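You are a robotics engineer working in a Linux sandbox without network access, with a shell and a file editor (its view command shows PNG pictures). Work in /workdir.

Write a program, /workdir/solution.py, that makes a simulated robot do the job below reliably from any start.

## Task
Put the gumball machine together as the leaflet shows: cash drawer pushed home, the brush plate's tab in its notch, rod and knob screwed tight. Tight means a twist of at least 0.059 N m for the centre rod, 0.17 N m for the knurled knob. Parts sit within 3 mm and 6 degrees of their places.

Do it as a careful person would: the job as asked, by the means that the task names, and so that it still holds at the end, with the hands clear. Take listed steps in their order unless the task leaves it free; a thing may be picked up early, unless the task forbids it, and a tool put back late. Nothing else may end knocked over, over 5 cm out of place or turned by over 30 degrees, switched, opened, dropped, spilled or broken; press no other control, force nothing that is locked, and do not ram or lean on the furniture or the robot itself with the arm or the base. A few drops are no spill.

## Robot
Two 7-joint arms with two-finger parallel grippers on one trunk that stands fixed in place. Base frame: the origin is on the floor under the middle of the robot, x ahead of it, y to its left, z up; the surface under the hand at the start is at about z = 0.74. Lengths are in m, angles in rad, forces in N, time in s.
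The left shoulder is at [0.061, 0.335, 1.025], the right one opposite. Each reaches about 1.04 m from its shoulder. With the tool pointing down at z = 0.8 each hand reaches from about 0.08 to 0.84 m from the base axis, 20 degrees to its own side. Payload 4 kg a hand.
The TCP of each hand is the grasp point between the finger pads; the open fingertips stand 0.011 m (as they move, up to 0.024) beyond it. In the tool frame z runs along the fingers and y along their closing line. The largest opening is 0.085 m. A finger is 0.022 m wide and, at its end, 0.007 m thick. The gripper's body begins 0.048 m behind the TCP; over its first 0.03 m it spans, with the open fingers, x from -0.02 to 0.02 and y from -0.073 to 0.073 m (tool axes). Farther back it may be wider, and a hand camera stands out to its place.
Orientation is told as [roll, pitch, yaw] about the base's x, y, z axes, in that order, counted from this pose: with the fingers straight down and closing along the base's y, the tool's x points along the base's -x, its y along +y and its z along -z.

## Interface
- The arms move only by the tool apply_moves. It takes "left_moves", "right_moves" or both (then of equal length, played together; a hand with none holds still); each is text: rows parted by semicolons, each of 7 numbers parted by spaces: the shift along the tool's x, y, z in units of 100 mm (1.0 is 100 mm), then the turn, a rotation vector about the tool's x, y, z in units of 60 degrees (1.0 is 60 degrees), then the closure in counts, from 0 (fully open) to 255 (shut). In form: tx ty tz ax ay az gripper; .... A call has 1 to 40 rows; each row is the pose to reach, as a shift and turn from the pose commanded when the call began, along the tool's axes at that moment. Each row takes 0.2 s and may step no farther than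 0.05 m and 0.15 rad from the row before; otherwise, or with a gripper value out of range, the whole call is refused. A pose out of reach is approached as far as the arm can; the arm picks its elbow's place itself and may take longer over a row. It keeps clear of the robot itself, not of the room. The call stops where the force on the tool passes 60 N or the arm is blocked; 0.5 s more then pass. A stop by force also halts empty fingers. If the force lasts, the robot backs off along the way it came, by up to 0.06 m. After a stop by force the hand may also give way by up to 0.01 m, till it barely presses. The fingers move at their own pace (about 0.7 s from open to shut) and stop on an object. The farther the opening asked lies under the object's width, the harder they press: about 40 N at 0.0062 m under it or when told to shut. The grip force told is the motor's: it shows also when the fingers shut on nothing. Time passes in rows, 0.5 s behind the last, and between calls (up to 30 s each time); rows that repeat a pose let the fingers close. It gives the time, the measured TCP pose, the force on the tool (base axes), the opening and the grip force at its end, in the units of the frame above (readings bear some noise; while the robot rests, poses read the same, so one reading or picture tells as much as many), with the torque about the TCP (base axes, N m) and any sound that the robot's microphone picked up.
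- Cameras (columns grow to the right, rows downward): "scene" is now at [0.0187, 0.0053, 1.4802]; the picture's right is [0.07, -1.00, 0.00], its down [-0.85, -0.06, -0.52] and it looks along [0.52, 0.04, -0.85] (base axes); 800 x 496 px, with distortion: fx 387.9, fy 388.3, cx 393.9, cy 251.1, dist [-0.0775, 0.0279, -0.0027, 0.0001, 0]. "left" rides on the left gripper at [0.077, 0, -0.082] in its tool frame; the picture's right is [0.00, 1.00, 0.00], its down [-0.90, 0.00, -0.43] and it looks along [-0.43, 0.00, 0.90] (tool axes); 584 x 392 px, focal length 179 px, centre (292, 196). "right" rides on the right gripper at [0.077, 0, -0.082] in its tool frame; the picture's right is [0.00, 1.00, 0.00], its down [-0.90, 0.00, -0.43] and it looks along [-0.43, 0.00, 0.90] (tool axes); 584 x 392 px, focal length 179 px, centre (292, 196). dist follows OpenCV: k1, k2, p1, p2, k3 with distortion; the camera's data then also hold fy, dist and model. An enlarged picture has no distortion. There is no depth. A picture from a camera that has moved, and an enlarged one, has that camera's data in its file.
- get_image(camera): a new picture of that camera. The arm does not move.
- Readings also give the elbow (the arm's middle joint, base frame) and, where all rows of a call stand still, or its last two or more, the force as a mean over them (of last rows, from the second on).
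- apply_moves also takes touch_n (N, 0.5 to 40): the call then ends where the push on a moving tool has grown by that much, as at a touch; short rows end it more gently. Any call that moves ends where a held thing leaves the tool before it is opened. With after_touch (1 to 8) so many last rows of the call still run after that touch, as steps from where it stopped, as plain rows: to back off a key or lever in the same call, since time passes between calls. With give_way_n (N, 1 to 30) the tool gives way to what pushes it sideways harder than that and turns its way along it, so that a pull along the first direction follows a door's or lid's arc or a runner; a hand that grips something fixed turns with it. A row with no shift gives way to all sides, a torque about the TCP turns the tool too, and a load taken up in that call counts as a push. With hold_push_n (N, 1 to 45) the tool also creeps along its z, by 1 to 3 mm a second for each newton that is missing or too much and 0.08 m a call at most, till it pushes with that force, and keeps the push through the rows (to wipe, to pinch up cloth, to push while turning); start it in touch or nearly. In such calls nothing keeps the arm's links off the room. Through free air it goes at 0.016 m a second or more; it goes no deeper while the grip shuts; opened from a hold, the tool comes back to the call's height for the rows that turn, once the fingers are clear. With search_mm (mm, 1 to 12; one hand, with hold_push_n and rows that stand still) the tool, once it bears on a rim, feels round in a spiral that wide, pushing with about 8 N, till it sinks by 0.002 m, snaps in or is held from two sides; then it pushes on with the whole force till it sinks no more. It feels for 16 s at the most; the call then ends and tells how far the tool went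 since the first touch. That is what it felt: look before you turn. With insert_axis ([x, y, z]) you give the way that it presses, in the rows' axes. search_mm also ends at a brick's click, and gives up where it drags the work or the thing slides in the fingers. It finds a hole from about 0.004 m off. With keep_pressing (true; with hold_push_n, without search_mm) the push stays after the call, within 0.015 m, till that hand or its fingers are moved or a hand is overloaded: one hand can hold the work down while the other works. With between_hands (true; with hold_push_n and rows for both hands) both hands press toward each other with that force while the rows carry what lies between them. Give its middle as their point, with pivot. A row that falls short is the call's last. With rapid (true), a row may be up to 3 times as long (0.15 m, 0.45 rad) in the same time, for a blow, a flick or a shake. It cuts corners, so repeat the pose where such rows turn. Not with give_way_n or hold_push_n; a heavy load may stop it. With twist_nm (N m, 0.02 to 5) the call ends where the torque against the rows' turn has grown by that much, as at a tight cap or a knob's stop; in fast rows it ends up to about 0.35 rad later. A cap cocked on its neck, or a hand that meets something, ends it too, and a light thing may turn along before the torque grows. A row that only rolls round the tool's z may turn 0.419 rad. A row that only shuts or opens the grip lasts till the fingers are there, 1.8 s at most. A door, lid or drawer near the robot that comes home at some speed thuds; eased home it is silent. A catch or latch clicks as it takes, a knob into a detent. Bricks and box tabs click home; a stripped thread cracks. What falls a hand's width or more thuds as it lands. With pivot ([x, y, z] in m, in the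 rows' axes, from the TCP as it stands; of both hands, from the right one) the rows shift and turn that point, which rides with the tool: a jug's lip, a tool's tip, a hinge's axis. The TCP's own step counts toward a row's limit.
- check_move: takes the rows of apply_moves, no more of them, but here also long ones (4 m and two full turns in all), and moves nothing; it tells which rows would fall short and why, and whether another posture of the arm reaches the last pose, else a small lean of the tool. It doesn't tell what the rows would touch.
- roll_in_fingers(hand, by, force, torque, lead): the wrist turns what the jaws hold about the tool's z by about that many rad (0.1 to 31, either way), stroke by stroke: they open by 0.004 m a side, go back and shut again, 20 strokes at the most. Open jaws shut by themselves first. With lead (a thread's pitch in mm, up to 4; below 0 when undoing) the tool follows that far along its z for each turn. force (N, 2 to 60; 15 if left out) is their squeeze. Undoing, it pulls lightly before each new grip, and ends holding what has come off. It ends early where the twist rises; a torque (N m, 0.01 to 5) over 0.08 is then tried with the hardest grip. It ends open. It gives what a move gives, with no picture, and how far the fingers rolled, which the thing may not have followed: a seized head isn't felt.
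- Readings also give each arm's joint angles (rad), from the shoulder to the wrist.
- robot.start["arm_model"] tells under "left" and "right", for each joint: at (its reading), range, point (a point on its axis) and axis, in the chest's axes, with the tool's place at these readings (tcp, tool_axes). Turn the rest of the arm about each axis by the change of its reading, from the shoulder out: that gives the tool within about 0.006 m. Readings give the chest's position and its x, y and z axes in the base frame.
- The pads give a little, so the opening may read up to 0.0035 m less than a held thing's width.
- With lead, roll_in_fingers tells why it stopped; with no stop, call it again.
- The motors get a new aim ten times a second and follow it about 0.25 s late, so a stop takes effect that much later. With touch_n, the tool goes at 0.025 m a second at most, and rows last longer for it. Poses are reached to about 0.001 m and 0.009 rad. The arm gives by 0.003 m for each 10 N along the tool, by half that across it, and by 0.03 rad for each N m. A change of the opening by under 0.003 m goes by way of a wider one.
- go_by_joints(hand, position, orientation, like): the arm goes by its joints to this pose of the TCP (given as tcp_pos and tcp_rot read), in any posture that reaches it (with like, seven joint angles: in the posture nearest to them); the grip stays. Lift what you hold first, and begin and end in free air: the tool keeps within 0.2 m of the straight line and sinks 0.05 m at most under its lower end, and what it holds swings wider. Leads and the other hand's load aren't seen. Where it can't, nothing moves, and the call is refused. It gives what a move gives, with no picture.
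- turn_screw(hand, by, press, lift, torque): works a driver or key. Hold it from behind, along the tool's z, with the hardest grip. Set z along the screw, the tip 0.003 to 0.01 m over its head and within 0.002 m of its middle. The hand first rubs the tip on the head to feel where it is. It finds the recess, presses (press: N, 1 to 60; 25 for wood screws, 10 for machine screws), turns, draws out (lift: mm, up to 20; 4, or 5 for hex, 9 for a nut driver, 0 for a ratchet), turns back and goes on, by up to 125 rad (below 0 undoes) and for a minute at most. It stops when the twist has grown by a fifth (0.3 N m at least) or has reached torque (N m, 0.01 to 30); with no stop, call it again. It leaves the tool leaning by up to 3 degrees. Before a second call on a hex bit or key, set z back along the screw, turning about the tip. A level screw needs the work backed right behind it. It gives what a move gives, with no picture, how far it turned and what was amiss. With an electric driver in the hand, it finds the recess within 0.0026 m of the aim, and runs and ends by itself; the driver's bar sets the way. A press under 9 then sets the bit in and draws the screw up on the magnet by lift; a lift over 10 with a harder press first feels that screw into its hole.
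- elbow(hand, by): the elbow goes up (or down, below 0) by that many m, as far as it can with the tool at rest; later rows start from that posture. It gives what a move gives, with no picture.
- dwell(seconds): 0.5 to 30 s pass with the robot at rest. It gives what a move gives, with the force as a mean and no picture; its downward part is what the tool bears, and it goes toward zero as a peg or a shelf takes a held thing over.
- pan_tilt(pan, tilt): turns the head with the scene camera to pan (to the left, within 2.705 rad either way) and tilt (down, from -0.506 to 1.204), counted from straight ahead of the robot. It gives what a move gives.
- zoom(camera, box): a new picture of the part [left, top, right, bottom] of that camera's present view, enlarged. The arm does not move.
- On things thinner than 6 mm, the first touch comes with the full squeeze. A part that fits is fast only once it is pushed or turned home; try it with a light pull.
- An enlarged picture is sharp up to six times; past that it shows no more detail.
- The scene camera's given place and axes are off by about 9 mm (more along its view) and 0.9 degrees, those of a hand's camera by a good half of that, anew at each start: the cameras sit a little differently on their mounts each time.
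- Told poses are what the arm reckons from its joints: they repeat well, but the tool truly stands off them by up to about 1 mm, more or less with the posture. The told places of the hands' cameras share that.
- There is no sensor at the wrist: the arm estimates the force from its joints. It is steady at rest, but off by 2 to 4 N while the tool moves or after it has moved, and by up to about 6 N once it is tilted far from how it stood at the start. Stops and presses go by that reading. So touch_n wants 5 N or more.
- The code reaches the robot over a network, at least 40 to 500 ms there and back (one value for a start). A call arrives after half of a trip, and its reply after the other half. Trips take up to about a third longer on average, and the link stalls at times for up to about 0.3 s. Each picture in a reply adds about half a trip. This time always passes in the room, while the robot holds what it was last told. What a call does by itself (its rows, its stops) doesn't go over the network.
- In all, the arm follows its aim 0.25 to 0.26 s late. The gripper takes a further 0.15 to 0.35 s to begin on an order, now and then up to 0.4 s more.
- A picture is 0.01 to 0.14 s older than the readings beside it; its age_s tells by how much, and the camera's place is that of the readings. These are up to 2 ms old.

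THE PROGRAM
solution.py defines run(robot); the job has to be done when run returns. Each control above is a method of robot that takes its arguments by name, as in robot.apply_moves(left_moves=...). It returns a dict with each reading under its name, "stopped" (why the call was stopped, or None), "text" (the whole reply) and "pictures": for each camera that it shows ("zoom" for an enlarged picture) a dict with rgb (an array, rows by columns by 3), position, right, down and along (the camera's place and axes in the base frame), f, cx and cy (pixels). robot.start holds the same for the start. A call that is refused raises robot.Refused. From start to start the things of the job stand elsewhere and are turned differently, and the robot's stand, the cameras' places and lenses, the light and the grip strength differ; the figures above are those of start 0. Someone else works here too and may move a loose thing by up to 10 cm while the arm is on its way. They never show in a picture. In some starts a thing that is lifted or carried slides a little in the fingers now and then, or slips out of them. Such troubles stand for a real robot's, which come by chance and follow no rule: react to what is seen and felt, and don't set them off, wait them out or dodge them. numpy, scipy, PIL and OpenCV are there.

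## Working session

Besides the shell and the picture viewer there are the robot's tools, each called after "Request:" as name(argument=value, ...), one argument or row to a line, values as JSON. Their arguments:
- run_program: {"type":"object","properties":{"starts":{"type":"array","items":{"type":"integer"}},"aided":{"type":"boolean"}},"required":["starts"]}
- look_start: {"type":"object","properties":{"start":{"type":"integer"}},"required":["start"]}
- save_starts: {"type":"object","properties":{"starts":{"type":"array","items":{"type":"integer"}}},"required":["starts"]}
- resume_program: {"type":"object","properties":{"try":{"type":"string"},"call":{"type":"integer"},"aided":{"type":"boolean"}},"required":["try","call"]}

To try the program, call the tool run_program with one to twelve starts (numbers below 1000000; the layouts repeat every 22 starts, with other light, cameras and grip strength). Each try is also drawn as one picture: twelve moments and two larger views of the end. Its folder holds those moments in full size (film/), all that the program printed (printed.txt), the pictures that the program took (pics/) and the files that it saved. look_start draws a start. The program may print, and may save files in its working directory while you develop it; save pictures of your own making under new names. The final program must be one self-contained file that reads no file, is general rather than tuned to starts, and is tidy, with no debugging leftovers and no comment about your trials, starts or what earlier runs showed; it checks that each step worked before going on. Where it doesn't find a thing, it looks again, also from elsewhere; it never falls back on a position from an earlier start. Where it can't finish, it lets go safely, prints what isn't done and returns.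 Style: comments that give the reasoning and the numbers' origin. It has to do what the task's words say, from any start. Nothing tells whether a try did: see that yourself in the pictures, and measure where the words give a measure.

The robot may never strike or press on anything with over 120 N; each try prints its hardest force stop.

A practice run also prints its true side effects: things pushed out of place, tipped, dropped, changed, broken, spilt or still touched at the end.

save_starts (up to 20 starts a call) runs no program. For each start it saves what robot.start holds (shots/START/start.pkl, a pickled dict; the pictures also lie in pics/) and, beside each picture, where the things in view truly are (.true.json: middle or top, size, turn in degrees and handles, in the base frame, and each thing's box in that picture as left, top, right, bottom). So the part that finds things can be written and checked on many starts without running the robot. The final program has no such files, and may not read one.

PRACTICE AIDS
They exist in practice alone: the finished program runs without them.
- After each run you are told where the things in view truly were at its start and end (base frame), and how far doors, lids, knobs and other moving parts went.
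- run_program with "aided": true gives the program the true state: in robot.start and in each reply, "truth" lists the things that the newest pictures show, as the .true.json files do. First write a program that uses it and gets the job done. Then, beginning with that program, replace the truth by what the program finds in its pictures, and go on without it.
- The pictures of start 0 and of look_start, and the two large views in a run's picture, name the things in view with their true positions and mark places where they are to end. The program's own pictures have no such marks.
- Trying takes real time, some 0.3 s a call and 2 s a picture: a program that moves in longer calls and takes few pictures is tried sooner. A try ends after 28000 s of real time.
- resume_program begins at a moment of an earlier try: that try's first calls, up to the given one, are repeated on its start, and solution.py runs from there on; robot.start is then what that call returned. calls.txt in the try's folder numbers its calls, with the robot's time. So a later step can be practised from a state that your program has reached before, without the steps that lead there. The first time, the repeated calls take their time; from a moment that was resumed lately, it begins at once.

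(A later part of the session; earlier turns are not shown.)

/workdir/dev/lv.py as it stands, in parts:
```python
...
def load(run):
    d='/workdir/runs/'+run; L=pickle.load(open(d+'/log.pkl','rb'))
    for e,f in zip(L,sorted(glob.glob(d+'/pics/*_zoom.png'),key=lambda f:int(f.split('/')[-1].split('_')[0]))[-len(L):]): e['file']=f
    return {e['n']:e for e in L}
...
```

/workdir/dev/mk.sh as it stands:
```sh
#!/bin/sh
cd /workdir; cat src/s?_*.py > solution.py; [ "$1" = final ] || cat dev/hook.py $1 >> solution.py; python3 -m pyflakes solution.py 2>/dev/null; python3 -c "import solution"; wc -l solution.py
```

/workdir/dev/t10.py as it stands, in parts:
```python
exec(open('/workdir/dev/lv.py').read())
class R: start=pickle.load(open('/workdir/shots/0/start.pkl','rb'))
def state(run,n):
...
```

Request:
run_program(
  starts=[51,52,49,46],
  aided=true,
)

```text
start 51: the program ran to its end; ended at 5 s after 1 calls; force stops 0; side effects: none; picture: runs/047_start51/film.png
truly, at the start (base frame, m): gumball machine body middle [0.684, 0.108, 0.797], turned -165.0 degrees; cash drawer middle [0.526, -0.26, 0.752], turned -168.0 degrees; dispensing wheel middle [0.573, 0.243, 0.753], turned -96.0 degrees; brush plate middle [0.759, 0.365, 0.747], turned -161.0 degrees; machine globe middle [0.842, 0.196, 0.796], turned 93.0 degrees; top ring middle [0.501, 0.073, 0.746], turned -71.0 degrees; machine lid middle [0.676, -0.243, 0.753], turned -135.0 degrees; centre rod middle [0.821, -0.032, 0.819], turned -101.0 degrees; knurled knob middle [0.577, -0.04, 0.749], turned -1.0 degrees
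truly, at the end (base frame, m): gumball machine body middle [0.684, 0.108, 0.797], turned -165.0 degrees; cash drawer middle [0.526, -0.26, 0.752], turned -168.0 degrees; dispensing wheel middle [0.573, 0.243, 0.753], turned -96.0 degrees; brush plate middle [0.759, 0.365, 0.747], turned -161.0 degrees; machine globe middle [0.842, 0.196, 0.796], turned 93.0 degrees; top ring middle [0.501, 0.073, 0.746], turned -71.0 degrees; machine lid middle [0.676, -0.243, 0.753], turned -135.0 degrees; centre rod middle [0.821, -0.032, 0.819], turned -101.0 degrees; knurled knob middle [0.577, -0.04, 0.749], turned -1.0 degrees
[1 5s]   JOINTS left [2.58, -0.43, 2.16, 1.26, 0.35, 1.63, 0.03] elbow [0.2121, 0.4081, 1.409]
Traceback (most recent call last):
  File "solution.py", line 2281, in run
    try: _run(_Robot(robot))
         ~~~~^^^^^^^^^^^^^^^
  File "solution.py", line 2193, in run
    job.work()
    ~~~~~~~~^^
  File "solution.py", line 2170, in work
    self.step()
    ~~~~~~~~~^^
  File "solution.py", line 2138, in step
    self.survey()
    ~~~~~~~~~~~^^
  File "solution.py", line 1577, in survey
    view = self.scene_view()
  File "solution.py", line 1533, in scene_view
    self.park()
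    ~~~~~~~~~^^
  File "solution.py", line 1482, in park
    arm.move(np.r_[0.52, 0.3 * arm.sign, 1.12, 0, 0, 0], arm.parking)
    ~~~~~~~~^^^^^^^^^^^^^^^^^^^^^^^^^^^^^^^^^^^^^^^^^^^^^^^^^^^^^^^^^
  File "solution.py", line 903, in move
    stopped = self.play(poses[1:], **({'touch_n': touch} if touch else {}))
  File "solution.py", line 881, in play
    reply = self.robot.apply_moves(**{self.side + '_moves': ';'.join(rows)}, **options)
  File "solution.py", line 2233, in call
    _STATES[_S['n']] = _p.dumps(({a: b for a, b in vars(j).items() if a not in ('robot', 'arms', 'planner', 'close_ups')},
                       ~~~~~~~~^^^^^^^^^^^^^^^^^^^^^^^^^^^^^^^^^^^^^^^^^^^^^^^^^^^^^^^^^^^^^^^^^^^^^^^^^^^^^^^^^^^^^^^^^^^
_pickle.PicklingError: Can't pickle <class '<run_path>.Setback'>: import of module '<run_path>' failed

[1 5s] END real 3s cpu 0s

start 52: the program ran to its end; ended at 5 s after 1 calls; force stops 0; side effects: none; picture: runs/047_start52/film.png
truly, at the start (base frame, m): gumball machine body middle [0.693, 0.283, 0.797], turned 167.0 degrees; cash drawer middle [0.647, -0.041, 0.752], turned 2.0 degrees; dispensing wheel middle [0.538, 0.194, 0.753], turned -18.0 degrees; brush plate middle [0.549, 0.39, 0.747], turned 161.0 degrees; machine globe middle [0.672, 0.505, 0.796], turned -2.0 degrees; top ring middle [0.72, 0.153, 0.746], turned 66.0 degrees; machine lid middle [0.585, -0.202, 0.753], turned 85.0 degrees; centre rod middle [0.661, 0.047, 0.819], turned -103.0 degrees; knurled knob middle [0.51, 0.07, 0.749], turned -94.0 degrees
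truly, at the end (base frame, m): gumball machine body middle [0.693, 0.283, 0.797], turned 167.0 degrees; cash drawer middle [0.647, -0.041, 0.752], turned 2.0 degrees; dispensing wheel middle [0.538, 0.194, 0.753], turned -18.0 degrees; brush plate middle [0.549, 0.39, 0.747], turned 161.0 degrees; machine globe middle [0.672, 0.505, 0.796], turned -2.0 degrees; top ring middle [0.72, 0.153, 0.746], turned 66.0 degrees; machine lid middle [0.585, -0.202, 0.753], turned 85.0 degrees; centre rod middle [0.661, 0.047, 0.819], turned -103.0 degrees; knurled knob middle [0.51, 0.07, 0.749], turned -94.0 degrees
[1 5s]   JOINTS left [2.64, -0.4, 2.35, 1.27, 0.28, 1.58, 0.12] elbow [0.2081, 0.393, 1.4139]
Traceback (most recent call last):
  File "solution.py", line 2281, in run
    try: _run(_Robot(robot))
         ~~~~^^^^^^^^^^^^^^^
  File "solution.py", line 2193, in run
    job.work()
    ~~~~~~~~^^
  File "solution.py", line 2170, in work
    self.step()
    ~~~~~~~~~^^
  File "solution.py", line 2138, in step
    self.survey()
    ~~~~~~~~~~~^^
  File "solution.py", line 1577, in survey
    view = self.scene_view()
  File "solution.py", line 1533, in scene_view
    self.park()
    ~~~~~~~~~^^
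  File "solution.py", line 1482, in park
    arm.move(np.r_[0.52, 0.3 * arm.sign, 1.12, 0, 0, 0], arm.parking)
    ~~~~~~~~^^^^^^^^^^^^^^^^^^^^^^^^^^^^^^^^^^^^^^^^^^^^^^^^^^^^^^^^^
  File "solution.py", line 903, in move
    stopped = self.play(poses[1:], **({'touch_n': touch} if touch else {}))
  File "solution.py", line 881, in play
    reply = self.robot.apply_moves(**{self.side + '_moves': ';'.join(rows)}, **options)
  File "solution.py", line 2233, in call
    _STATES[_S['n']] = _p.dumps(({a: b for a, b in vars(j).items() if a not in ('robot', 'arms', 'planner', 'close_ups')},
                       ~~~~~~~~^^^^^^^^^^^^^^^^^^^^^^^^^^^^^^^^^^^^^^^^^^^^^^^^^^^^^^^^^^^^^^^^^^^^^^^^^^^^^^^^^^^^^^^^^^^
_pickle.PicklingError: Can't pickle <class '<run_path>.Setback'>: import of module '<run_path>' failed

[1 5s] END real 3s cpu 0s

start 49: the program ran to its end; ended at 5 s after 1 calls; force stops 0; side effects: none; picture: runs/047_start49/film.png
truly, at the start (base frame, m): gumball machine body middle [0.57, 0.021, 0.797], turned -62.0 degrees; cash drawer middle [0.554, -0.286, 0.752], turned 130.0 degrees; dispensing wheel middle [0.727, 0.125, 0.753], turned 123.0 degrees; brush plate middle [0.548, 0.173, 0.747], turned 167.0 degrees; machine globe middle [0.685, 0.253, 0.796], turned -88.0 degrees; top ring middle [0.817, -0.007, 0.746], turned -91.0 degrees; machine lid middle [0.75, -0.261, 0.753], turned -95.0 degrees; centre rod middle [0.705, -0.081, 0.819], turned -85.0 degrees; knurled knob middle [0.556, -0.163, 0.749], turned 171.0 degrees
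truly, at the end (base frame, m): gumball machine body middle [0.57, 0.021, 0.797], turned -62.0 degrees; cash drawer middle [0.554, -0.286, 0.752], turned 130.0 degrees; dispensing wheel middle [0.727, 0.125, 0.753], turned 123.0 degrees; brush plate middle [0.548, 0.173, 0.747], turned 167.0 degrees; machine globe middle [0.685, 0.253, 0.796], turned -88.0 degrees; top ring middle [0.817, -0.007, 0.746], turned -91.0 degrees; machine lid middle [0.75, -0.261, 0.753], turned -95.0 degrees; centre rod middle [0.705, -0.081, 0.819], turned -85.0 degrees; knurled knob middle [0.556, -0.163, 0.749], turned 171.0 degrees
Traceback (most recent call last):
  File "solution.py", line 2281, in run
    try: _run(_Robot(robot))
         ~~~~^^^^^^^^^^^^^^^
  File "solution.py", line 2193, in run
    job.work()
    ~~~~~~~~^^
  File "solution.py", line 2170, in work
    self.step()
    ~~~~~~~~~^^
  File "solution.py", line 2138, in step
    self.survey()
    ~~~~~~~~~~~^^
  File "solution.py", line 1577, in survey
    view = self.scene_view()
  File "solution.py", line 1533, in scene_view
    self.park()
    ~~~~~~~~~^^
  File "solution.py", line 1482, in park
    arm.move(np.r_[0.52, 0.3 * arm.sign, 1.12, 0, 0, 0], arm.parking)
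    ~~~~~~~~^^^^^^^^^^^^^^^^^^^^^^^^^^^^^^^^^^^^^^^^^^^^^^^^^^^^^^^^^
  File "solution.py", line 903, in move
    stopped = self.play(poses[1:], **({'touch_n': touch} if touch else {}))
  File "solution.py", line 881, in play
    reply = self.robot.apply_moves(**{self.side + '_moves': ';'.join(rows)}, **options)
  File "solution.py", line 2233, in call
    _STATES[_S['n']] = _p.dumps(({a: b for a, b in vars(j).items() if a not in ('robot', 'arms', 'planner', 'close_ups')},
                       ~~~~~~~~^^^^^^^^^^^^^^^^^^^^^^^^^^^^^^^^^^^^^^^^^^^^^^^^^^^^^^^^^^^^^^^^^^^^^^^^^^^^^^^^^^^^^^^^^^^
_pickle.PicklingError: Can't pickle <class '<run_path>.Setback'>: import of module '<run_path>' failed

[1 5s] END real 3s cpu 0s

start 46: the program ran to its end; ended at 5 s after 1 calls; force stops 0; side effects: none; picture: runs/047_start46/film.png
truly, at the start (base frame, m): gumball machine body middle [0.607, 0.068, 0.797], turned -21.0 degrees; cash drawer middle [0.533, -0.076, 0.752], turned -20.0 degrees; dispensing wheel middle [0.51, 0.217, 0.753], turned -105.0 degrees; brush plate middle [0.596, 0.425, 0.747], turned 30.0 degrees; machine globe middle [0.691, 0.24, 0.796], turned -79.0 degrees; top ring middle [0.558, -0.301, 0.746], turned -35.0 degrees; machine lid middle [0.766, 0.039, 0.753], turned -136.0 degrees; centre rod middle [0.724, -0.158, 0.819], turned -125.0 degrees; knurled knob middle [0.644, -0.219, 0.749], turned -62.0 degrees
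truly, at the end (base frame, m): gumball machine body middle [0.607, 0.068, 0.797], turned -21.0 degrees; cash drawer middle [0.533, -0.076, 0.752], turned -20.0 degrees; dispensing wheel middle [0.51, 0.217, 0.753], turned -105.0 degrees; brush plate middle [0.596, 0.425, 0.747], turned 30.0 degrees; machine globe middle [0.691, 0.24, 0.796], turned -79.0 degrees; top ring middle [0.558, -0.301, 0.746], turned -35.0 degrees; machine lid middle [0.766, 0.039, 0.753], turned -136.0 degrees; centre rod middle [0.724, -0.158, 0.819], turned -125.0 degrees; knurled knob middle [0.644, -0.219, 0.749], turned -62.0 degrees
Traceback (most recent call last):
  File "solution.py", line 2281, in run
    try: _run(_Robot(robot))
         ~~~~^^^^^^^^^^^^^^^
  File "solution.py", line 2193, in run
    job.work()
    ~~~~~~~~^^
  File "solution.py", line 2170, in work
    self.step()
    ~~~~~~~~~^^
  File "solution.py", line 2138, in step
    self.survey()
    ~~~~~~~~~~~^^
  File "solution.py", line 1577, in survey
    view = self.scene_view()
  File "solution.py", line 1533, in scene_view
    self.park()
    ~~~~~~~~~^^
  File "solution.py", line 1482, in park
    arm.move(np.r_[0.52, 0.3 * arm.sign, 1.12, 0, 0, 0], arm.parking)
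    ~~~~~~~~^^^^^^^^^^^^^^^^^^^^^^^^^^^^^^^^^^^^^^^^^^^^^^^^^^^^^^^^^
  File "solution.py", line 903, in move
    stopped = self.play(poses[1:], **({'touch_n': touch} if touch else {}))
  File "solution.py", line 881, in play
    reply = self.robot.apply_moves(**{self.side + '_moves': ';'.join(rows)}, **options)
  File "solution.py", line 2233, in call
    _STATES[_S['n']] = _p.dumps(({a: b for a, b in vars(j).items() if a not in ('robot', 'arms', 'planner', 'close_ups')},
                       ~~~~~~~~^^^^^^^^^^^^^^^^^^^^^^^^^^^^^^^^^^^^^^^^^^^^^^^^^^^^^^^^^^^^^^^^^^^^^^^^^^^^^^^^^^^^^^^^^^^
_pickle.PicklingError: Can't pickle <class '<run_path>.Setback'>: import of module '<run_path>' failed

[1 5s] END real 4s cpu 0s
```

```bash
cd /workdir; sed -i "s/('robot', 'arms', 'planner', 'close_ups')/('robot', 'arms', 'planner', 'close_ups', 'failures')/" dev/hook.py; sed -i "s/^class R: start=/class R: Refused=RuntimeError; start=/" dev/t10.py; grep -c failures dev/hook.py; sh dev/mk.sh
```

```text
1
2319 solution.py
```

Request:
run_program(
  starts=[51,52,49,46],
  aided=true,
)

```text
start 51: the program ran to its end; ended at 1188 s after 380 calls; force stops 0; side effects: none; picture: runs/048_start51/film.png
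truly, at the start (base frame, m): gumball machine body middle [0.684, 0.108, 0.797], turned -165.0 degrees; cash drawer middle [0.526, -0.26, 0.752], turned -168.0 degrees; dispensing wheel middle [0.573, 0.243, 0.753], turned -96.0 degrees; brush plate middle [0.759, 0.365, 0.747], turned -161.0 degrees; machine globe middle [0.842, 0.196, 0.796], turned 93.0 degrees; top ring middle [0.501, 0.073, 0.746], turned -71.0 degrees; machine lid middle [0.676, -0.243, 0.753], turned -135.0 degrees; centre rod middle [0.821, -0.032, 0.819], turned -101.0 degrees; knurled knob middle [0.577, -0.04, 0.749], turned -1.0 degrees
truly, at the end (base frame, m): gumball machine body middle [0.628, 0.054, 0.797], turned -173.0 degrees; cash drawer middle [0.605, 0.044, 0.764], turned -173.0 degrees; dispensing wheel middle [0.629, 0.048, 0.831], turned -111.0 degrees; brush plate middle [0.629, 0.05, 0.836], turned -172.0 degrees; machine globe middle [0.629, 0.048, 0.89], turned 76.0 degrees; top ring middle [0.629, 0.048, 0.944], turned -86.0 degrees; machine lid middle [0.629, 0.048, 0.958], turned -111.0 degrees; centre rod middle [0.628, 0.048, 0.912], turned -115.0 degrees; knurled knob middle [0.629, 0.048, 0.98], turned -54.0 degrees; gumball refill carton middle [0.93, -0.265, 0.89], turned -91.0 degrees
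  0.2] tt0
[303 833s]   look_in_hand ring m 0.75/0.80 lean 0.1 err [-0.3  0.2  0.2] tt0
[303 833s]   held: grip point at [ 0.  -0.  13.1] lean 0.1
[305 835s]   sight rod m 0.75/0.95 lean 0.0 err [ 0.4 -0.   0. ] y-0.2 tt0
[308 840s]   lowered short -0.5 off [ 0.3 -0.3] F [-2.2  1.   2.4]
[310 845s]   lowered short 0.5 off [0.1 0.4] F [-4.2  0.4  7. ]
[314 849s]   sits_right ring m 0.71/1.00 lean 0.0 err [-0.5  0.3 -0.5] tt0
[316 853s] GRASP lid right h 0.15 t 0.15 cost 0.30
[320 861s]   grasp lid m 0.87/1.00 lean 0.0 err [ 0.7 -0.5  0. ] tt0
[323 868s]   opening 21.6
[327 874s]   look_in_hand lid m 0.71/0.72 lean 0.2 err [ 1.6 -0.6 -0.2] tt0
[327 874s]   look_in_hand lid m 0.75/0.73 lean 0.2 err [ 1.9 -0.8 -0.2] tt0
[327 874s]   held: grip point at [-1.3  0.3 21.6] lean 0.2
[329 876s]   sight rod m 0.67/1.00 lean 0.0 err [ 1.6 -0.9  0. ] y-0.2 tt0
[331 882s]   lowered short -0.1 off [0.4 0.3] F [-0.6  0.8  1.6]
[335 886s]   sits_right lid m 0.85/1.00 lean 0.0 err [ 1.4 -0.2 -0. ] tt0
[337 891s] ASIDE knob
[337 891s] GRASP knob left h -1.53 t -0.15 cost 0.91
[341 901s]   grasp knob m 0.68/1.00 lean 0.0 err [0.2 0.5 0. ] tt0
[344 907s]   opening 24.8
[348 911s]   look_in_hand knob m 0.67/0.53 lean 0.1 err [-0.3  0.5  0.7] tt0
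[348 911s]   look_in_hand knob m 0.69/0.53 lean 0.1 err [-0.3  0.5  0.7] tt0
[348 911s]   held: grip point at [ 1.2  0.1 20.4] lean 0.1
[350 916s]   lowered short -0.1 off [-0.5 -0.5] F [-2.4  1.4  4.2]
[355 929s] GRASP knob left h -1.01 t 0.00 cost 0.00
[359 940s]   grasp knob m 0.68/1.00 lean 0.0 err [0.  0.6 0. ] tt0
[362 947s]   opening 24.5
[366 956s]   look_in_hand knob m 0.48/0.55 lean 0.3 err [-0.1 -0.1 -0.2] tt0
[366 956s]   look_in_hand knob m 0.54/0.55 lean 0.3 err [-0.4 -0.  -0.2] tt0
[366 956s]   held: grip point at [-0.4  0.  19.3] lean 0.3
[368 958s]   sight lid m 0.86/1.00 lean 0.0 err [-0.1 -0.  -0. ] tt0
[370 961s]   lowered short -0.4 off [-0.5 -0.5] F [-2.7 -0.8  3. ]
[371 1022s]   rolled (13.998, False) z 262.9
[372 1083s]   rolled (13.963, False) z 260.6
[373 1150s]   ! roll_in_fingers it turns too hard, or the strokes slip, at about 0.19 N m []
[373 1150s]   rolled (9.547, False) z 258.5
[374 1168s]   rolled (0.82, True) z 258.4
[375 1180s]   rolled (0.035, True) z 258.5
[377 1183s]   JOINTS left [0.45, 0.98, -0.02, 0.18, 0.01, 1.99, 0.01] elbow [0.3761, 0.182, 1.261]
[379 1184s]   sits_right knob m 0.71/1.00 lean 0.0 err [-0.5 -0.6  0. ] tt0
The gumball machine is put together.
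[380 1188s] END real 2340s cpu 46s

start 52: the program ran to its end; ended at 996 s after 291 calls; force stops 0; side effects: none; picture: runs/048_start52/film.png
truly, at the start (base frame, m): gumball machine body middle [0.693, 0.283, 0.797], turned 167.0 degrees; cash drawer middle [0.647, -0.041, 0.752], turned 2.0 degrees; dispensing wheel middle [0.538, 0.194, 0.753], turned -18.0 degrees; brush plate middle [0.549, 0.39, 0.747], turned 161.0 degrees; machine globe middle [0.672, 0.505, 0.796], turned -2.0 degrees; top ring middle [0.72, 0.153, 0.746], turned 66.0 degrees; machine lid middle [0.585, -0.202, 0.753], turned 85.0 degrees; centre rod middle [0.661, 0.047, 0.819], turned -103.0 degrees; knurled knob middle [0.51, 0.07, 0.749], turned -94.0 degrees
truly, at the end (base frame, m): gumball machine body middle [0.693, 0.283, 0.797], turned 167.0 degrees; cash drawer middle [0.668, 0.282, 0.764], turned 167.0 degrees; dispensing wheel middle [0.692, 0.277, 0.831], turned -8.0 degrees; brush plate middle [0.693, 0.28, 0.836], turned 167.0 degrees; machine globe middle [0.692, 0.277, 0.89], turned -22.0 degrees; top ring middle [0.692, 0.277, 0.944], turned 110.0 degrees; machine lid middle [0.692, 0.277, 0.958], turned 125.0 degrees; centre rod middle [0.692, 0.277, 0.912], turned -96.0 degrees; knurled knob middle [0.692, 0.277, 0.98], turned -166.0 degrees; gumball refill carton middle [0.93, -0.215, 0.89], turned -91.0 degrees
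 look_in_hand globe m 0.60/0.82 lean 0.1 err [-0.1 -0.5 -0.1] tt0
[210 635s]   held: grip point at [-0.8  0.  16. ] lean 0.1
[212 637s]   sight body m 0.63/1.00 lean 0.0 err [ 0.1 -0.8  0. ] y-0.3 tt0
[215 647s]   lowered short 0.3 off [ 0.7 -0. ] F [-1.5 -1.1  4. ]
[219 652s]   sits_right globe m 0.82/1.00 lean 0.0 err [ 0.3 -0.2  0. ] tt0
[221 655s] GRASP ring left h -0.87 t 0.00 cost 0.11
[225 664s]   grasp ring m 0.82/1.00 lean 0.0 err [-0.3 -1.1  0. ] tt0
[228 670s]   opening 59.8
[232 680s]   look_in_hand ring m 0.72/0.86 lean 0.2 err [ 0.1 -1.   0.1] tt0
[232 680s]   look_in_hand ring m 0.73/0.86 lean 0.2 err [-0.  -1.   0.1] tt0
[232 680s]   held: grip point at [-0.3  0.1 13.6] lean 0.2
[234 682s]   sight rod m 0.85/1.00 lean 0.0 err [-0.  -0.8  0. ] y-0.1 tt0
[237 688s]   lowered short 0.4 off [-0.1  0.2] F [0.1 0.  1.6]
[239 692s]   lowered short 0.3 off [0.1 0.2] F [1.3 1.1 4.4]
[243 697s]   sits_right ring m 0.72/1.00 lean 0.0 err [-0.1 -0.4 -0.5] tt0
[245 700s] GRASP lid left h -0.80 t 0.15 cost 0.30
[249 710s]   grasp lid m 0.87/1.00 lean 0.0 err [-0.3 -0.4  0. ] tt0
[252 716s]   opening 22.0
[256 727s]   look_in_hand lid m 0.74/0.75 lean 0.1 err [ 0.6 -0.3 -0.6] tt0
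[256 727s]   look_in_hand lid m 0.76/0.75 lean 0.1 err [ 0.5 -0.4 -0.6] tt0
[256 727s]   held: grip point at [-1.1  0.1 21.6] lean 0.1
[258 729s]   sight rod m 0.98/1.00 lean 0.0 err [-0.  -0.6  0. ] y0.3 tt0
[260 737s]   lowered short -0.2 off [ 0.4 -0.4] F [ 0.2 -0.5  4.1]
[264 741s]   sits_right lid m 0.79/1.00 lean 0.0 err [ 0.4 -0.5 -0. ] tt0
[266 744s] GRASP knob left h -0.53 t 0.00 cost 0.00
[270 753s]   grasp knob m 0.72/1.00 lean 0.0 err [-0.5 -0.3  0. ] tt0
[273 760s]   opening 24.8
[277 768s]   look_in_hand knob m 0.63/0.58 lean 0.2 err [-0.4 -0.8  0.2] tt1
[277 768s]   look_in_hand knob m 0.63/0.58 lean 0.2 err [-0.4 -0.8  0.2] tt1
[277 768s]   held: grip point at [-0.4  0.  19.5] lean 0.2
[279 770s]   sight lid m 0.83/1.00 lean 0.0 err [ 0.2 -1.  -0. ] tt0
[281 774s]   lowered short -0.5 off [-0.3  0.4] F [-1.8  1.1  2.5]
[282 834s]   rolled (13.998, False) z 263.4
[283 895s]   rolled (13.963, False) z 262.5
[284 961s]   ! roll_in_fingers it turns too hard, or the strokes slip, at about 0.20 N m []
[284 961s]   rolled (9.547, False) z 260.8
[285 976s]   rolled (0.489, True) z 260.6
[286 988s]   rolled (0.035, True) z 260.7
[290 993s]   sits_right knob m 0.68/1.00 lean 0.0 err [-0.  -0.6  0. ] tt0
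The gumball machine is put together.
[291 996s] END real 2050s cpu 32s

start 49: the program ran to its end; ended at 1112 s after 324 calls; force stops 0; side effects: none; picture: runs/048_start49/film.png
truly, at the start (base frame, m): gumball machine body middle [0.57, 0.021, 0.797], turned -62.0 degrees; cash drawer middle [0.554, -0.286, 0.752], turned 130.0 degrees; dispensing wheel middle [0.727, 0.125, 0.753], turned 123.0 degrees; brush plate middle [0.548, 0.173, 0.747], turned 167.0 degrees; machine globe middle [0.685, 0.253, 0.796], turned -88.0 degrees; top ring middle [0.817, -0.007, 0.746], turned -91.0 degrees; machine lid middle [0.75, -0.261, 0.753], turned -95.0 degrees; centre rod middle [0.705, -0.081, 0.819], turned -85.0 degrees; knurled knob middle [0.556, -0.163, 0.749], turned 171.0 degrees
truly, at the end (base frame, m): gumball machine body middle [0.531, 0.005, 0.797], turned -60.0 degrees; cash drawer middle [0.548, -0.013, 0.764], turned -60.0 degrees; dispensing wheel middle [0.536, 0.008, 0.831], turned 123.0 degrees; brush plate middle [0.535, 0.006, 0.836], turned -60.0 degrees; machine globe middle [0.537, 0.008, 0.89], turned -116.0 degrees; top ring middle [0.537, 0.008, 0.944], turned -136.0 degrees; machine lid middle [0.537, 0.008, 0.958], turned -84.0 degrees; centre rod middle [0.537, 0.008, 0.912], turned -54.0 degrees; knurled knob middle [0.537, 0.008, 0.98], turned 84.0 degrees; gumball refill carton middle [0.93, -0.315, 0.89], turned -91.0 degrees; toffee carton middle [0.93, 0.425, 0.89], turned -93.0 degrees
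.00 lean 0.0 err [0.6 0.2 0. ] tt0
[244 745s]   opening 59.6
[248 750s]   look_in_hand ring m 0.71/0.90 lean 0.3 err [-0.3  0.1 -0.1] tt0
[248 750s]   look_in_hand ring m 0.73/0.91 lean 0.3 err [-0.2  0.1 -0.1] tt0
[248 750s]   held: grip point at [-2.7 -0.  16.3] lean 0.3
[250 755s]   lowered short 0.2 off [ 0.5 -0.4] F [ 0.5 -0.2  4.4]
[254 763s] GRASP ring left h -0.34 t 0.00 cost 0.00
[258 771s]   grasp ring m 0.83/1.00 lean 0.0 err [-0.1  0.2  0. ] tt0
[261 778s]   opening 58.5
[265 786s]   look_in_hand ring m 0.41/0.84 lean 0.2 err [-0.8  0.5 -0.1] tt0
[265 786s]   look_in_hand ring m 0.63/0.84 lean 0.2 err [-0.3  0.2 -0.1] tt0
[265 786s]   held: grip point at [ 0.3 -0.1 13. ] lean 0.2
[267 788s]   sight rod m 0.73/1.00 lean 0.0 err [-0.4 -0.4  0. ] y-1.4 tt0
[270 794s]   lowered short -0.2 off [0.2 0.4] F [0.2 0.2 1.2]
[272 798s]   lowered short 0.2 off [-0.   0.1] F [-1.5  1.   4.9]
[276 803s]   sits_right ring m 0.62/1.00 lean 0.0 err [ 0.3 -0.1 -0.5] tt0
[278 808s] GRASP lid right h 0.41 t 0.00 cost 0.00
[282 815s]   grasp lid m 0.86/1.00 lean 0.0 err [ 0.4 -0.5  0. ] tt0
[285 822s]   opening 21.1
[289 831s]   look_in_hand lid m 0.65/0.74 lean 0.1 err [ 0.2 -0.   0.1] tt0
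[289 831s]   look_in_hand lid m 0.80/0.75 lean 0.1 err [0.5 0.2 0.1] tt0
[289 831s]   held: grip point at [ 0.6 -0.  19.3] lean 0.1
[291 833s]   sight rod m 0.86/1.00 lean 0.0 err [ 0.  -0.6  0. ] y-0.9 tt0
[293 839s]   lowered short 0.0 off [0.1 0.6] F [-0.7  0.3  3.4]
[297 843s]   sits_right lid m 0.77/1.00 lean 0.0 err [-0.2 -0.2  0. ] tt0
[299 848s] GRASP knob left h -0.79 t 0.00 cost 0.00
[303 857s]   grasp knob m 0.70/1.00 lean 0.0 err [0.6 0.  0. ] tt0
[306 864s]   opening 24.8
[310 872s]   look_in_hand knob m 0.58/0.56 lean 0.3 err [ 0.4 -0.1  0.2] tt0
[310 872s]   look_in_hand knob m 0.58/0.56 lean 0.3 err [ 0.4 -0.   0.2] tt0
[310 872s]   held: grip point at [-0.  -0.1 19.4] lean 0.3
[312 874s]   sight lid m 0.80/1.00 lean 0.0 err [-0.4 -0.1  0. ] tt0
[314 878s]   lowered short -0.1 off [ 0.  -0.2] F [ 1.2 -0.1  4.3]
[315 939s]   rolled (13.998, False) z 263.2
[316 1001s]   rolled (13.998, False) z 261.8
[317 1078s]   ! roll_in_fingers it turns too hard, or the strokes slip, at about 0.24 N m []
[317 1078s]   rolled (9.721, False) z 261.9
[318 1091s]   rolled (0.297, True) z 262.0
[319 1103s]   rolled (0.035, True) z 262.1
[323 1107s]   sits_right knob m 0.69/1.00 lean 0.0 err [-0.2 -0.3  0. ] tt0
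The gumball machine is put together.
[324 1112s] END real 2275s cpu 43s

start 46: the program ran to its end; ended at 1058 s after 316 calls; force stops 0; side effects: none; picture: runs/048_start46/film.png
truly, at the start (base frame, m): gumball machine body middle [0.607, 0.068, 0.797], turned -21.0 degrees; cash drawer middle [0.533, -0.076, 0.752], turned -20.0 degrees; dispensing wheel middle [0.51, 0.217, 0.753], turned -105.0 degrees; brush plate middle [0.596, 0.425, 0.747], turned 30.0 degrees; machine globe middle [0.691, 0.24, 0.796], turned -79.0 degrees; top ring middle [0.558, -0.301, 0.746], turned -35.0 degrees; machine lid middle [0.766, 0.039, 0.753], turned -136.0 degrees; centre rod middle [0.724, -0.158, 0.819], turned -125.0 degrees; knurled knob middle [0.644, -0.219, 0.749], turned -62.0 degrees
truly, at the end (base frame, m): gumball machine body middle [0.53, 0.051, 0.797], turned -20.0 degrees; cash drawer middle [0.554, 0.049, 0.764], turned -20.0 degrees; dispensing wheel middle [0.532, 0.057, 0.831], turned -122.0 degrees; brush plate middle [0.531, 0.054, 0.836], turned -20.0 degrees; machine globe middle [0.532, 0.057, 0.89], turned -102.0 degrees; top ring middle [0.531, 0.057, 0.944], turned 0.0 degrees; machine lid middle [0.531, 0.057, 0.958], turned -145.0 degrees; centre rod middle [0.532, 0.057, 0.912], turned -48.0 degrees; knurled knob middle [0.532, 0.057, 0.98], turned -139.0 degrees; gumball refill carton middle [0.88, -0.315, 0.89], turned -91.0 degrees; toffee carton middle [0.88, 0.425, 0.89], turned -93.0 degrees
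0 err [-0.1  0.7  0. ] tt0
[236 703s]   opening 59.2
[240 712s]   look_in_hand ring m 0.65/0.81 lean 0.2 err [ 0.2  0.5 -0.5] tt0
[240 712s]   look_in_hand ring m 0.76/0.82 lean 0.2 err [-0.1  0.4 -0.5] tt0
[240 712s]   held: grip point at [ 0.1 -0.2 12.7] lean 0.2
[242 714s]   sight rod m 0.67/1.00 lean 0.0 err [-0.1 -0.2  0. ] y-1.0 tt0
[245 720s]   lowered short -0.3 off [0.3 0.2] F [ 1.2 -0.9  1. ]
[247 724s]   lowered short 0.2 off [0.5 0.6] F [ 0.4 -0.7  4.6]
[251 728s]   sits_right ring m 0.71/1.00 lean 0.0 err [ 0.5  0.1 -0.5] tt0
[253 733s] ASIDE lid
[253 733s] GRASP lid right h 0.49 t 0.30 cost 0.76
[257 743s]   grasp lid m 0.88/1.00 lean 0.0 err [0.3 0.4 0. ] tt0
[260 749s]   opening 20.4
[264 753s]   look_in_hand lid m 0.55/0.69 lean 0.1 err [0.5 0.3 0.5] tt0
[264 753s]   look_in_hand lid m 0.86/0.70 lean 0.1 err [-0.   0.   0.5] tt0
[264 753s]   held: grip point at [-2.3 -0.1 22.2] lean 0.1
[266 758s]   lowered short 0.1 off [0.  0.2] F [ 0.3 -0.6  2.4]
[270 768s] GRASP lid left h -0.25 t 0.00 cost 0.00
[274 775s]   grasp lid m 0.86/1.00 lean 0.0 err [-0.3  0.4  0. ] tt0
[277 781s]   opening 20.4
[281 788s]   look_in_hand lid m 0.61/0.74 lean 0.3 err [-0.4  0.7  0.7] tt0
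[281 788s]   look_in_hand lid m 0.82/0.74 lean 0.3 err [-0.1  0.3  0.7] tt0
[281 788s]   held: grip point at [ 3.6  0.1 20.1] lean 0.3
[283 790s]   sight rod m 0.91/1.00 lean 0.0 err [-0.2  0.   0. ] y0.6 tt0
[285 796s]   lowered short -0.1 off [-1.2  0.2] F [ 2.3 -1.   2.4]
[289 801s]   sits_right lid m 0.83/1.00 lean 0.0 err [0.1 0.1 0. ] tt0
[291 805s] GRASP knob right h 0.20 t 0.00 cost 0.00
[295 812s]   grasp knob m 0.76/1.00 lean 0.0 err [ 0.9 -0.1  0. ] tt0
[298 819s]   opening 24.1
[302 827s]   look_in_hand knob m 0.16/0.54 lean 0.2 err [ 1.   0.3 -0.5] tt0
[302 827s]   look_in_hand knob m 0.61/0.54 lean 0.2 err [ 0.3 -0.1 -0.5] tt0
[302 827s]   held: grip point at [-0.3 -0.1 19.8] lean 0.2
[304 829s]   sight lid m 0.84/1.00 lean 0.0 err [0.  0.1 0. ] tt0
[306 832s]   lowered short -0.3 off [ 0.6 -0. ] F [ 2.6 -0.7  3.3]
[307 893s]   rolled (13.998, False) z 264.0
[308 955s]   rolled (13.998, False) z 262.7
[309 1021s]   ! roll_in_fingers it turns too hard, or the strokes slip, at about 0.21 N m []
[309 1021s]   rolled (9.529, False) z 261.7
[310 1038s]   rolled (0.646, True) z 261.6
[311 1050s]   rolled (0.017, True) z 261.5
[315 1054s]   sits_right knob m 0.71/1.00 lean 0.0 err [0.  0.1 0. ] tt0
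The gumball machine is put together.
[316 1058s] END real 2210s cpu 37s
```

```bash
cd /workdir; for s in 51 52 49 46; do echo "== $s"; grep -n "Trying\|SLIDE\|MOVED\|JOINTS\|  ! \|DOUBT\|inspected body\|HUNT" runs/048_start$s/printed.txt | cut -c1-170; done
```

```text
== 51
1:[1 5s]   JOINTS left [2.58, -0.44, 2.15, 1.26, 0.36, 1.63, 0.02] elbow [0.2141, 0.4101, 1.409]
2:[2 8s]   JOINTS left [2.52, -0.31, 2.25, 1.21, 0.4, 1.05, -0.24] elbow [0.169, 0.389, 1.427]
4:[11 36s]   inspected body True err [4.5 1.9 0. ] y0.1 tt0
14:[38 95s]   MOVED wheel [ 95. -16.   0.] yaw 3.0 tilt 0
16:Trying again: the wheel is no longer where it was.
17:[40 96s] DOUBT wheel 
30:[104 256s] SLIDE [-60. -60.]
35:[122 286s]   inspected body True err [-0.1 -0.5  0. ] y-0.7 tt0
38:Trying again: the fingers met something at the drawer.
39:[131 310s] DOUBT drawer dropped from [ 531.3 -260.1  740. ]
52:[166 391s]   MOVED drawer [28.  4.  0.] yaw 0.0 tilt 0
87:[245 656s]   MOVED rod [ 0.  0. -3.] yaw -82.0 tilt 0
146:[373 1150s]   ! roll_in_fingers it turns too hard, or the strokes slip, at about 0.19 N m []
150:[377 1183s]   JOINTS left [0.45, 0.98, -0.02, 0.18, 0.01, 1.99, 0.01] elbow [0.3761, 0.182, 1.261]
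== 52
1:[1 5s]   JOINTS left [2.64, -0.4, 2.34, 1.26, 0.29, 1.59, 0.12] elbow [0.2101, 0.394, 1.4129]
2:[2 8s]   JOINTS left [2.56, -0.29, 2.34, 1.22, 0.34, 1.03, -0.2] elbow [0.1661, 0.38, 1.4291]
4:[11 36s]   inspected body True err [-3.8 -9.2  0. ] y-0.5 tt0
34:[122 288s]   MOVED drawer [26. -7.  0.] yaw 0.0 tilt 0
108:[284 961s]   ! roll_in_fingers it turns too hard, or the strokes slip, at about 0.20 N m []
== 49
2:[10 30s]   inspected body True err [-3.4  0.8  0. ] y-0.0 tt0
15:[78 198s] SLIDE [-40. -20.]
20:[94 228s]   inspected body True err [ 0.2 -0.3  0. ] y0.1 tt0
31:[126 303s]   MOVED drawer [-14.  23.   0.] yaw 1.0 tilt 0
66:[206 580s]   MOVED rod [ 0.  0. -3.] yaw 278.0 tilt 0
118:[317 1078s]   ! roll_in_fingers it turns too hard, or the strokes slip, at about 0.24 N m []
== 46
2:[10 27s]   inspected body True err [4.4 1.8 0. ] y-0.7 tt0
15:[82 214s] SLIDE [-80. -20.]
20:[100 247s]   inspected body True err [-0.2  0.6  0. ] y0.2 tt0
30:[130 308s]   MOVED drawer [-24.   9.   0.] yaw -1.0 tilt 0
112:[309 1021s]   ! roll_in_fingers it turns too hard, or the strokes slip, at about 0.21 N m []
```

View /workdir/runs/048_start51/film.png

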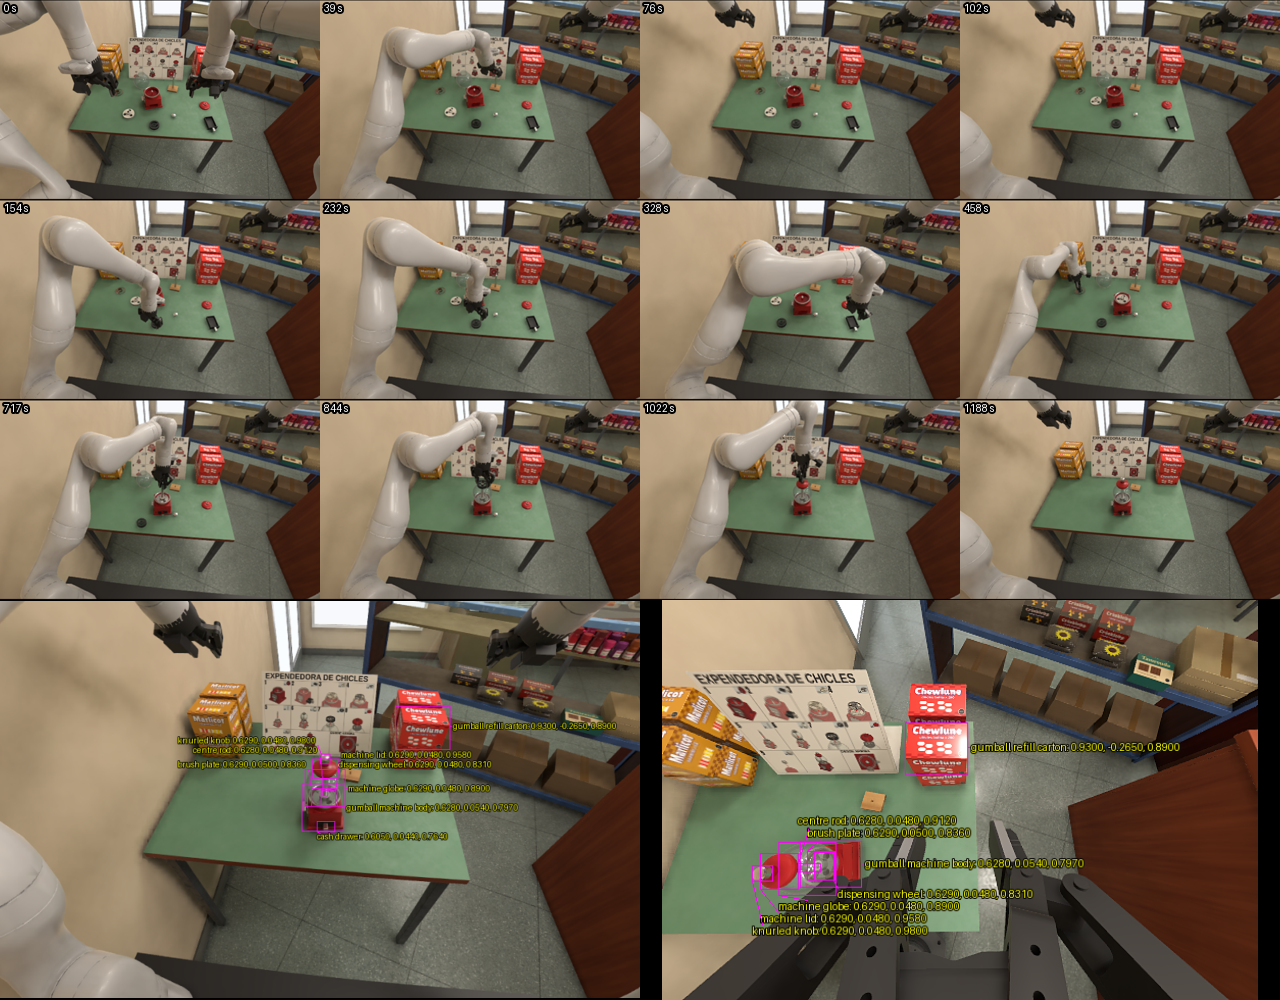

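```bash
cd /workdir; sed -n 35,52p runs/048_start51/printed.txt | cut -c1-200; sed -n 128,134p runs/048_start51/calls.txt; ls runs/048_start51 | head; cat > /tmp/t.py <<'E'
import pickle,numpy as np
np.set_printoptions(precision=4,suppress=True)
S=pickle.load(open('/workdir/runs/048_start51/states.pkl','rb'))
for n in range(128,135):
    a,b=pickle.loads(S[n]); print(n,b[0]['pose'],b[0]['real'],b[0]['joints'].round(2))
E
python3 /tmp/t.py
```

```text
[122 286s]   inspected body True err [-0.1 -0.5  0. ] y-0.7 tt0
[125 293s] GRASP drawer right h 0.22 t 0.00 cost 0.31
[129 306s]   grasp drawer m 0.62/1.00 lean 0.0 err [ 5.3 -0.1  0. ] y0.4 tt0
Trying again: the fingers met something at the drawer.
[131 310s] DOUBT drawer dropped from [ 531.3 -260.1  740. ]
[138 329s]   measure_fallen drawer m 0.79/1.00 lean 0.0 err [-0.3 -0.4  0. ] y-0.1 tt0
[138 329s]   fallen drawer mid [ 527.7 -260.4  752.4] lean 0.0 true [ 528. -260.  752.] 0
[138 329s] GRASP drawer right h 0.22 t 0.00 cost 0.31
[143 346s]   grasp drawer m 0.81/1.00 lean 0.0 err [ 1.3 -0.4  0. ] y-0.1 tt0
[146 352s]   opening 14.0
[150 358s]   look_in_hand drawer m 0.72/0.79 lean 0.2 err [1.4 0.2 0.2] y0.3 tt0
[150 358s]   look_in_hand drawer m 0.82/0.79 lean 0.2 err [1.1 0.1 0.2] y0.6 tt0
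[150 358s]   held: grip point at [-0.1  0.3 16.7] lean 0.2
[152 360s]   sight body m 0.65/0.18 lean 0.0 err [-0.7 -2.2  0. ] y-0.4 tt0
[162 378s]   drawer_gap body m 0.53/1.00 lean 0.0 err [ 0.5 -0.3  0. ] y0.0 tt0
[162 378s]   drawer_gap drawer m 0.65/1.00 lean 0.0 err [ 0.6 -0.4  0. ] y0.0 tt0
[162 378s]   gap 28.2
[166 391s]   MOVED drawer [28.  4.  0.] yaw 0.0 tilt 0
128 305.9 s dwell
129 306.1 s zoom
130 307.4 s apply_moves
131 310.4 s apply_moves
132 311.7 s apply_moves
133 313.1 s apply_moves
134 320.2 s apply_moves
calls.txt
film
film.png
log.pkl
pics
printed.txt
solution.py
states.pkl
128 [0.67 0.32 1.24 0.   0.7  0.  ] [ 0.6699  0.3205  1.2406 -0.0009  0.7     0.0017] [ 0.08  0.24  0.08  1.19 -0.02  1.01 -0.  ]
129 [0.67 0.32 1.24 0.   0.7  0.  ] [ 0.6699  0.3205  1.2406 -0.0009  0.7     0.0017] [ 0.08  0.24  0.08  1.19 -0.02  1.01 -0.  ]
130 [0.67 0.32 1.24 0.   0.7  0.  ] [ 0.6699  0.3205  1.2406 -0.0009  0.7     0.0017] [ 0.08  0.24  0.08  1.19 -0.02  1.01 -0.  ]
131 [0.67 0.32 1.24 0.   0.7  0.  ] [ 0.6699  0.3205  1.2406 -0.0009  0.7     0.0017] [ 0.08  0.24  0.08  1.19 -0.02  1.01 -0.  ]
132 [0.67 0.32 1.24 0.   0.7  0.  ] [ 0.6699  0.3205  1.2406 -0.0009  0.7     0.0017] [ 0.08  0.24  0.08  1.19 -0.02  1.01 -0.  ]
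133 [0.67 0.32 1.24 0.   0.7  0.  ] [ 0.6699  0.3205  1.2406 -0.0009  0.7     0.0017] [ 0.08  0.24  0.08  1.19 -0.02  1.01 -0.  ]
134 [0.67 0.32 1.24 0.   0.7  0.  ] [ 0.6699  0.3205  1.2406 -0.0009  0.7     0.0017] [ 0.08  0.24  0.08  1.19 -0.02  1.01 -0.  ]
```

```bash
cd /workdir; python3 dev/lv.py 048_start51 2 129 143; grep -h "grasp drawer" runs/0[34]*_start*/printed.txt | sed 's/.*grasp drawer//' | sort | cut -c1-70 | head -40
```

```text
 m 0.60/1.00 lean 0.0 err [ 0.9 -4.   0. ] y-0.3 tt0
 m 0.62/1.00 lean 0.0 err [ 5.3 -0.1  0. ] y0.4 tt0
 m 0.66/0.69 lean 0.0 err [-0.4 -0.   0. ] y-0.0 tt0
 m 0.68/0.83 lean 0.0 err [ 0.7 -0.6  0. ] y0.0 tt0
 m 0.69/0.87 lean 0.0 err [ 0.3 -0.6  0. ] y-0.0 tt0
 m 0.69/0.89 lean 0.0 err [ 0.3 -0.4  0. ] y-0.0 tt0
 m 0.69/0.90 lean 0.0 err [ 1.2 -0.4  0. ] y0.3 tt0
 m 0.70/0.70 lean 0.0 err [ 1.3 -0.7  0. ] y-0.5 tt0
 m 0.70/0.83 lean 0.0 err [ 1.6 -0.9  0. ] y-0.4 tt0
 m 0.72/0.75 lean 0.0 err [ 0.6 -1.1  0. ] y0.3 tt0
 m 0.73/0.87 lean 0.0 err [ 1.  -0.4  0. ] y0.2 tt0
 m 0.73/0.92 lean 0.0 err [-0.2 -0.1  0. ] y-0.2 tt0
 m 0.78/0.76 lean 0.0 err [-0.5 -0.   0. ] y-0.3 tt0
 m 0.80/1.00 lean 0.0 err [0.3 0.1 0. ] y0.0 tt0
 m 0.81/1.00 lean 0.0 err [ 1.3 -0.4  0. ] y-0.1 tt0
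 m 0.81/1.00 lean 0.0 err [-0.3 -0.1  0. ] y0.0 tt0
 m 0.81/1.00 lean 0.0 err [-1.  -0.4  0. ] y-0.5 tt0
 m 0.81/1.00 lean 0.0 err [0.3 0.4 0. ] y0.4 tt0
 m 0.82/1.00 lean 0.0 err [-0.4 -0.4  0. ] y0.4 tt0
 m 0.82/1.00 lean 0.0 err [-0.7  0.2  0. ] y0.3 tt0
 m 0.83/1.00 lean 0.0 err [-0.4 -0.4  0. ] y0.3 tt0
 m 0.83/1.00 lean 0.0 err [-0.5 -0.4  0. ] y0.3 tt0
 m 0.83/1.00 lean 0.0 err [-0.8 -0.9  0. ] y-0.6 tt0
 m 0.84/1.00 lean 0.0 err [-0.4 -0.8  0. ] y-0.2 tt0
 m 0.84/1.00 lean 0.0 err [-0.6  0.1  0. ] y0.3 tt0
 m 0.84/1.00 lean 0.0 err [0.3 0.1 0. ] y0.1 tt0
 m 0.85/1.00 lean 0.0 err [-0.4 -0.9  0. ] y-0.0 tt0
 m 0.85/1.00 lean 0.0 err [-0.5 -0.7  0. ] y-0.1 tt0
 m 0.85/1.00 lean 0.0 err [0.3 0.1 0. ] y0.1 tt0
 m 0.85/1.00 lean 0.0 err [0.3 0.5 0. ] y0.1 tt0
 m 0.86/1.00 lean 0.0 err [0.3 0.7 0. ] y0.2 tt0
 m 0.87/1.00 lean 0.0 err [-0.3  0.2  0. ] y-0.1 tt0
 m 0.89/1.00 lean 0.0 err [-0.4 -0.7  0. ] y-0.4 tt0
```

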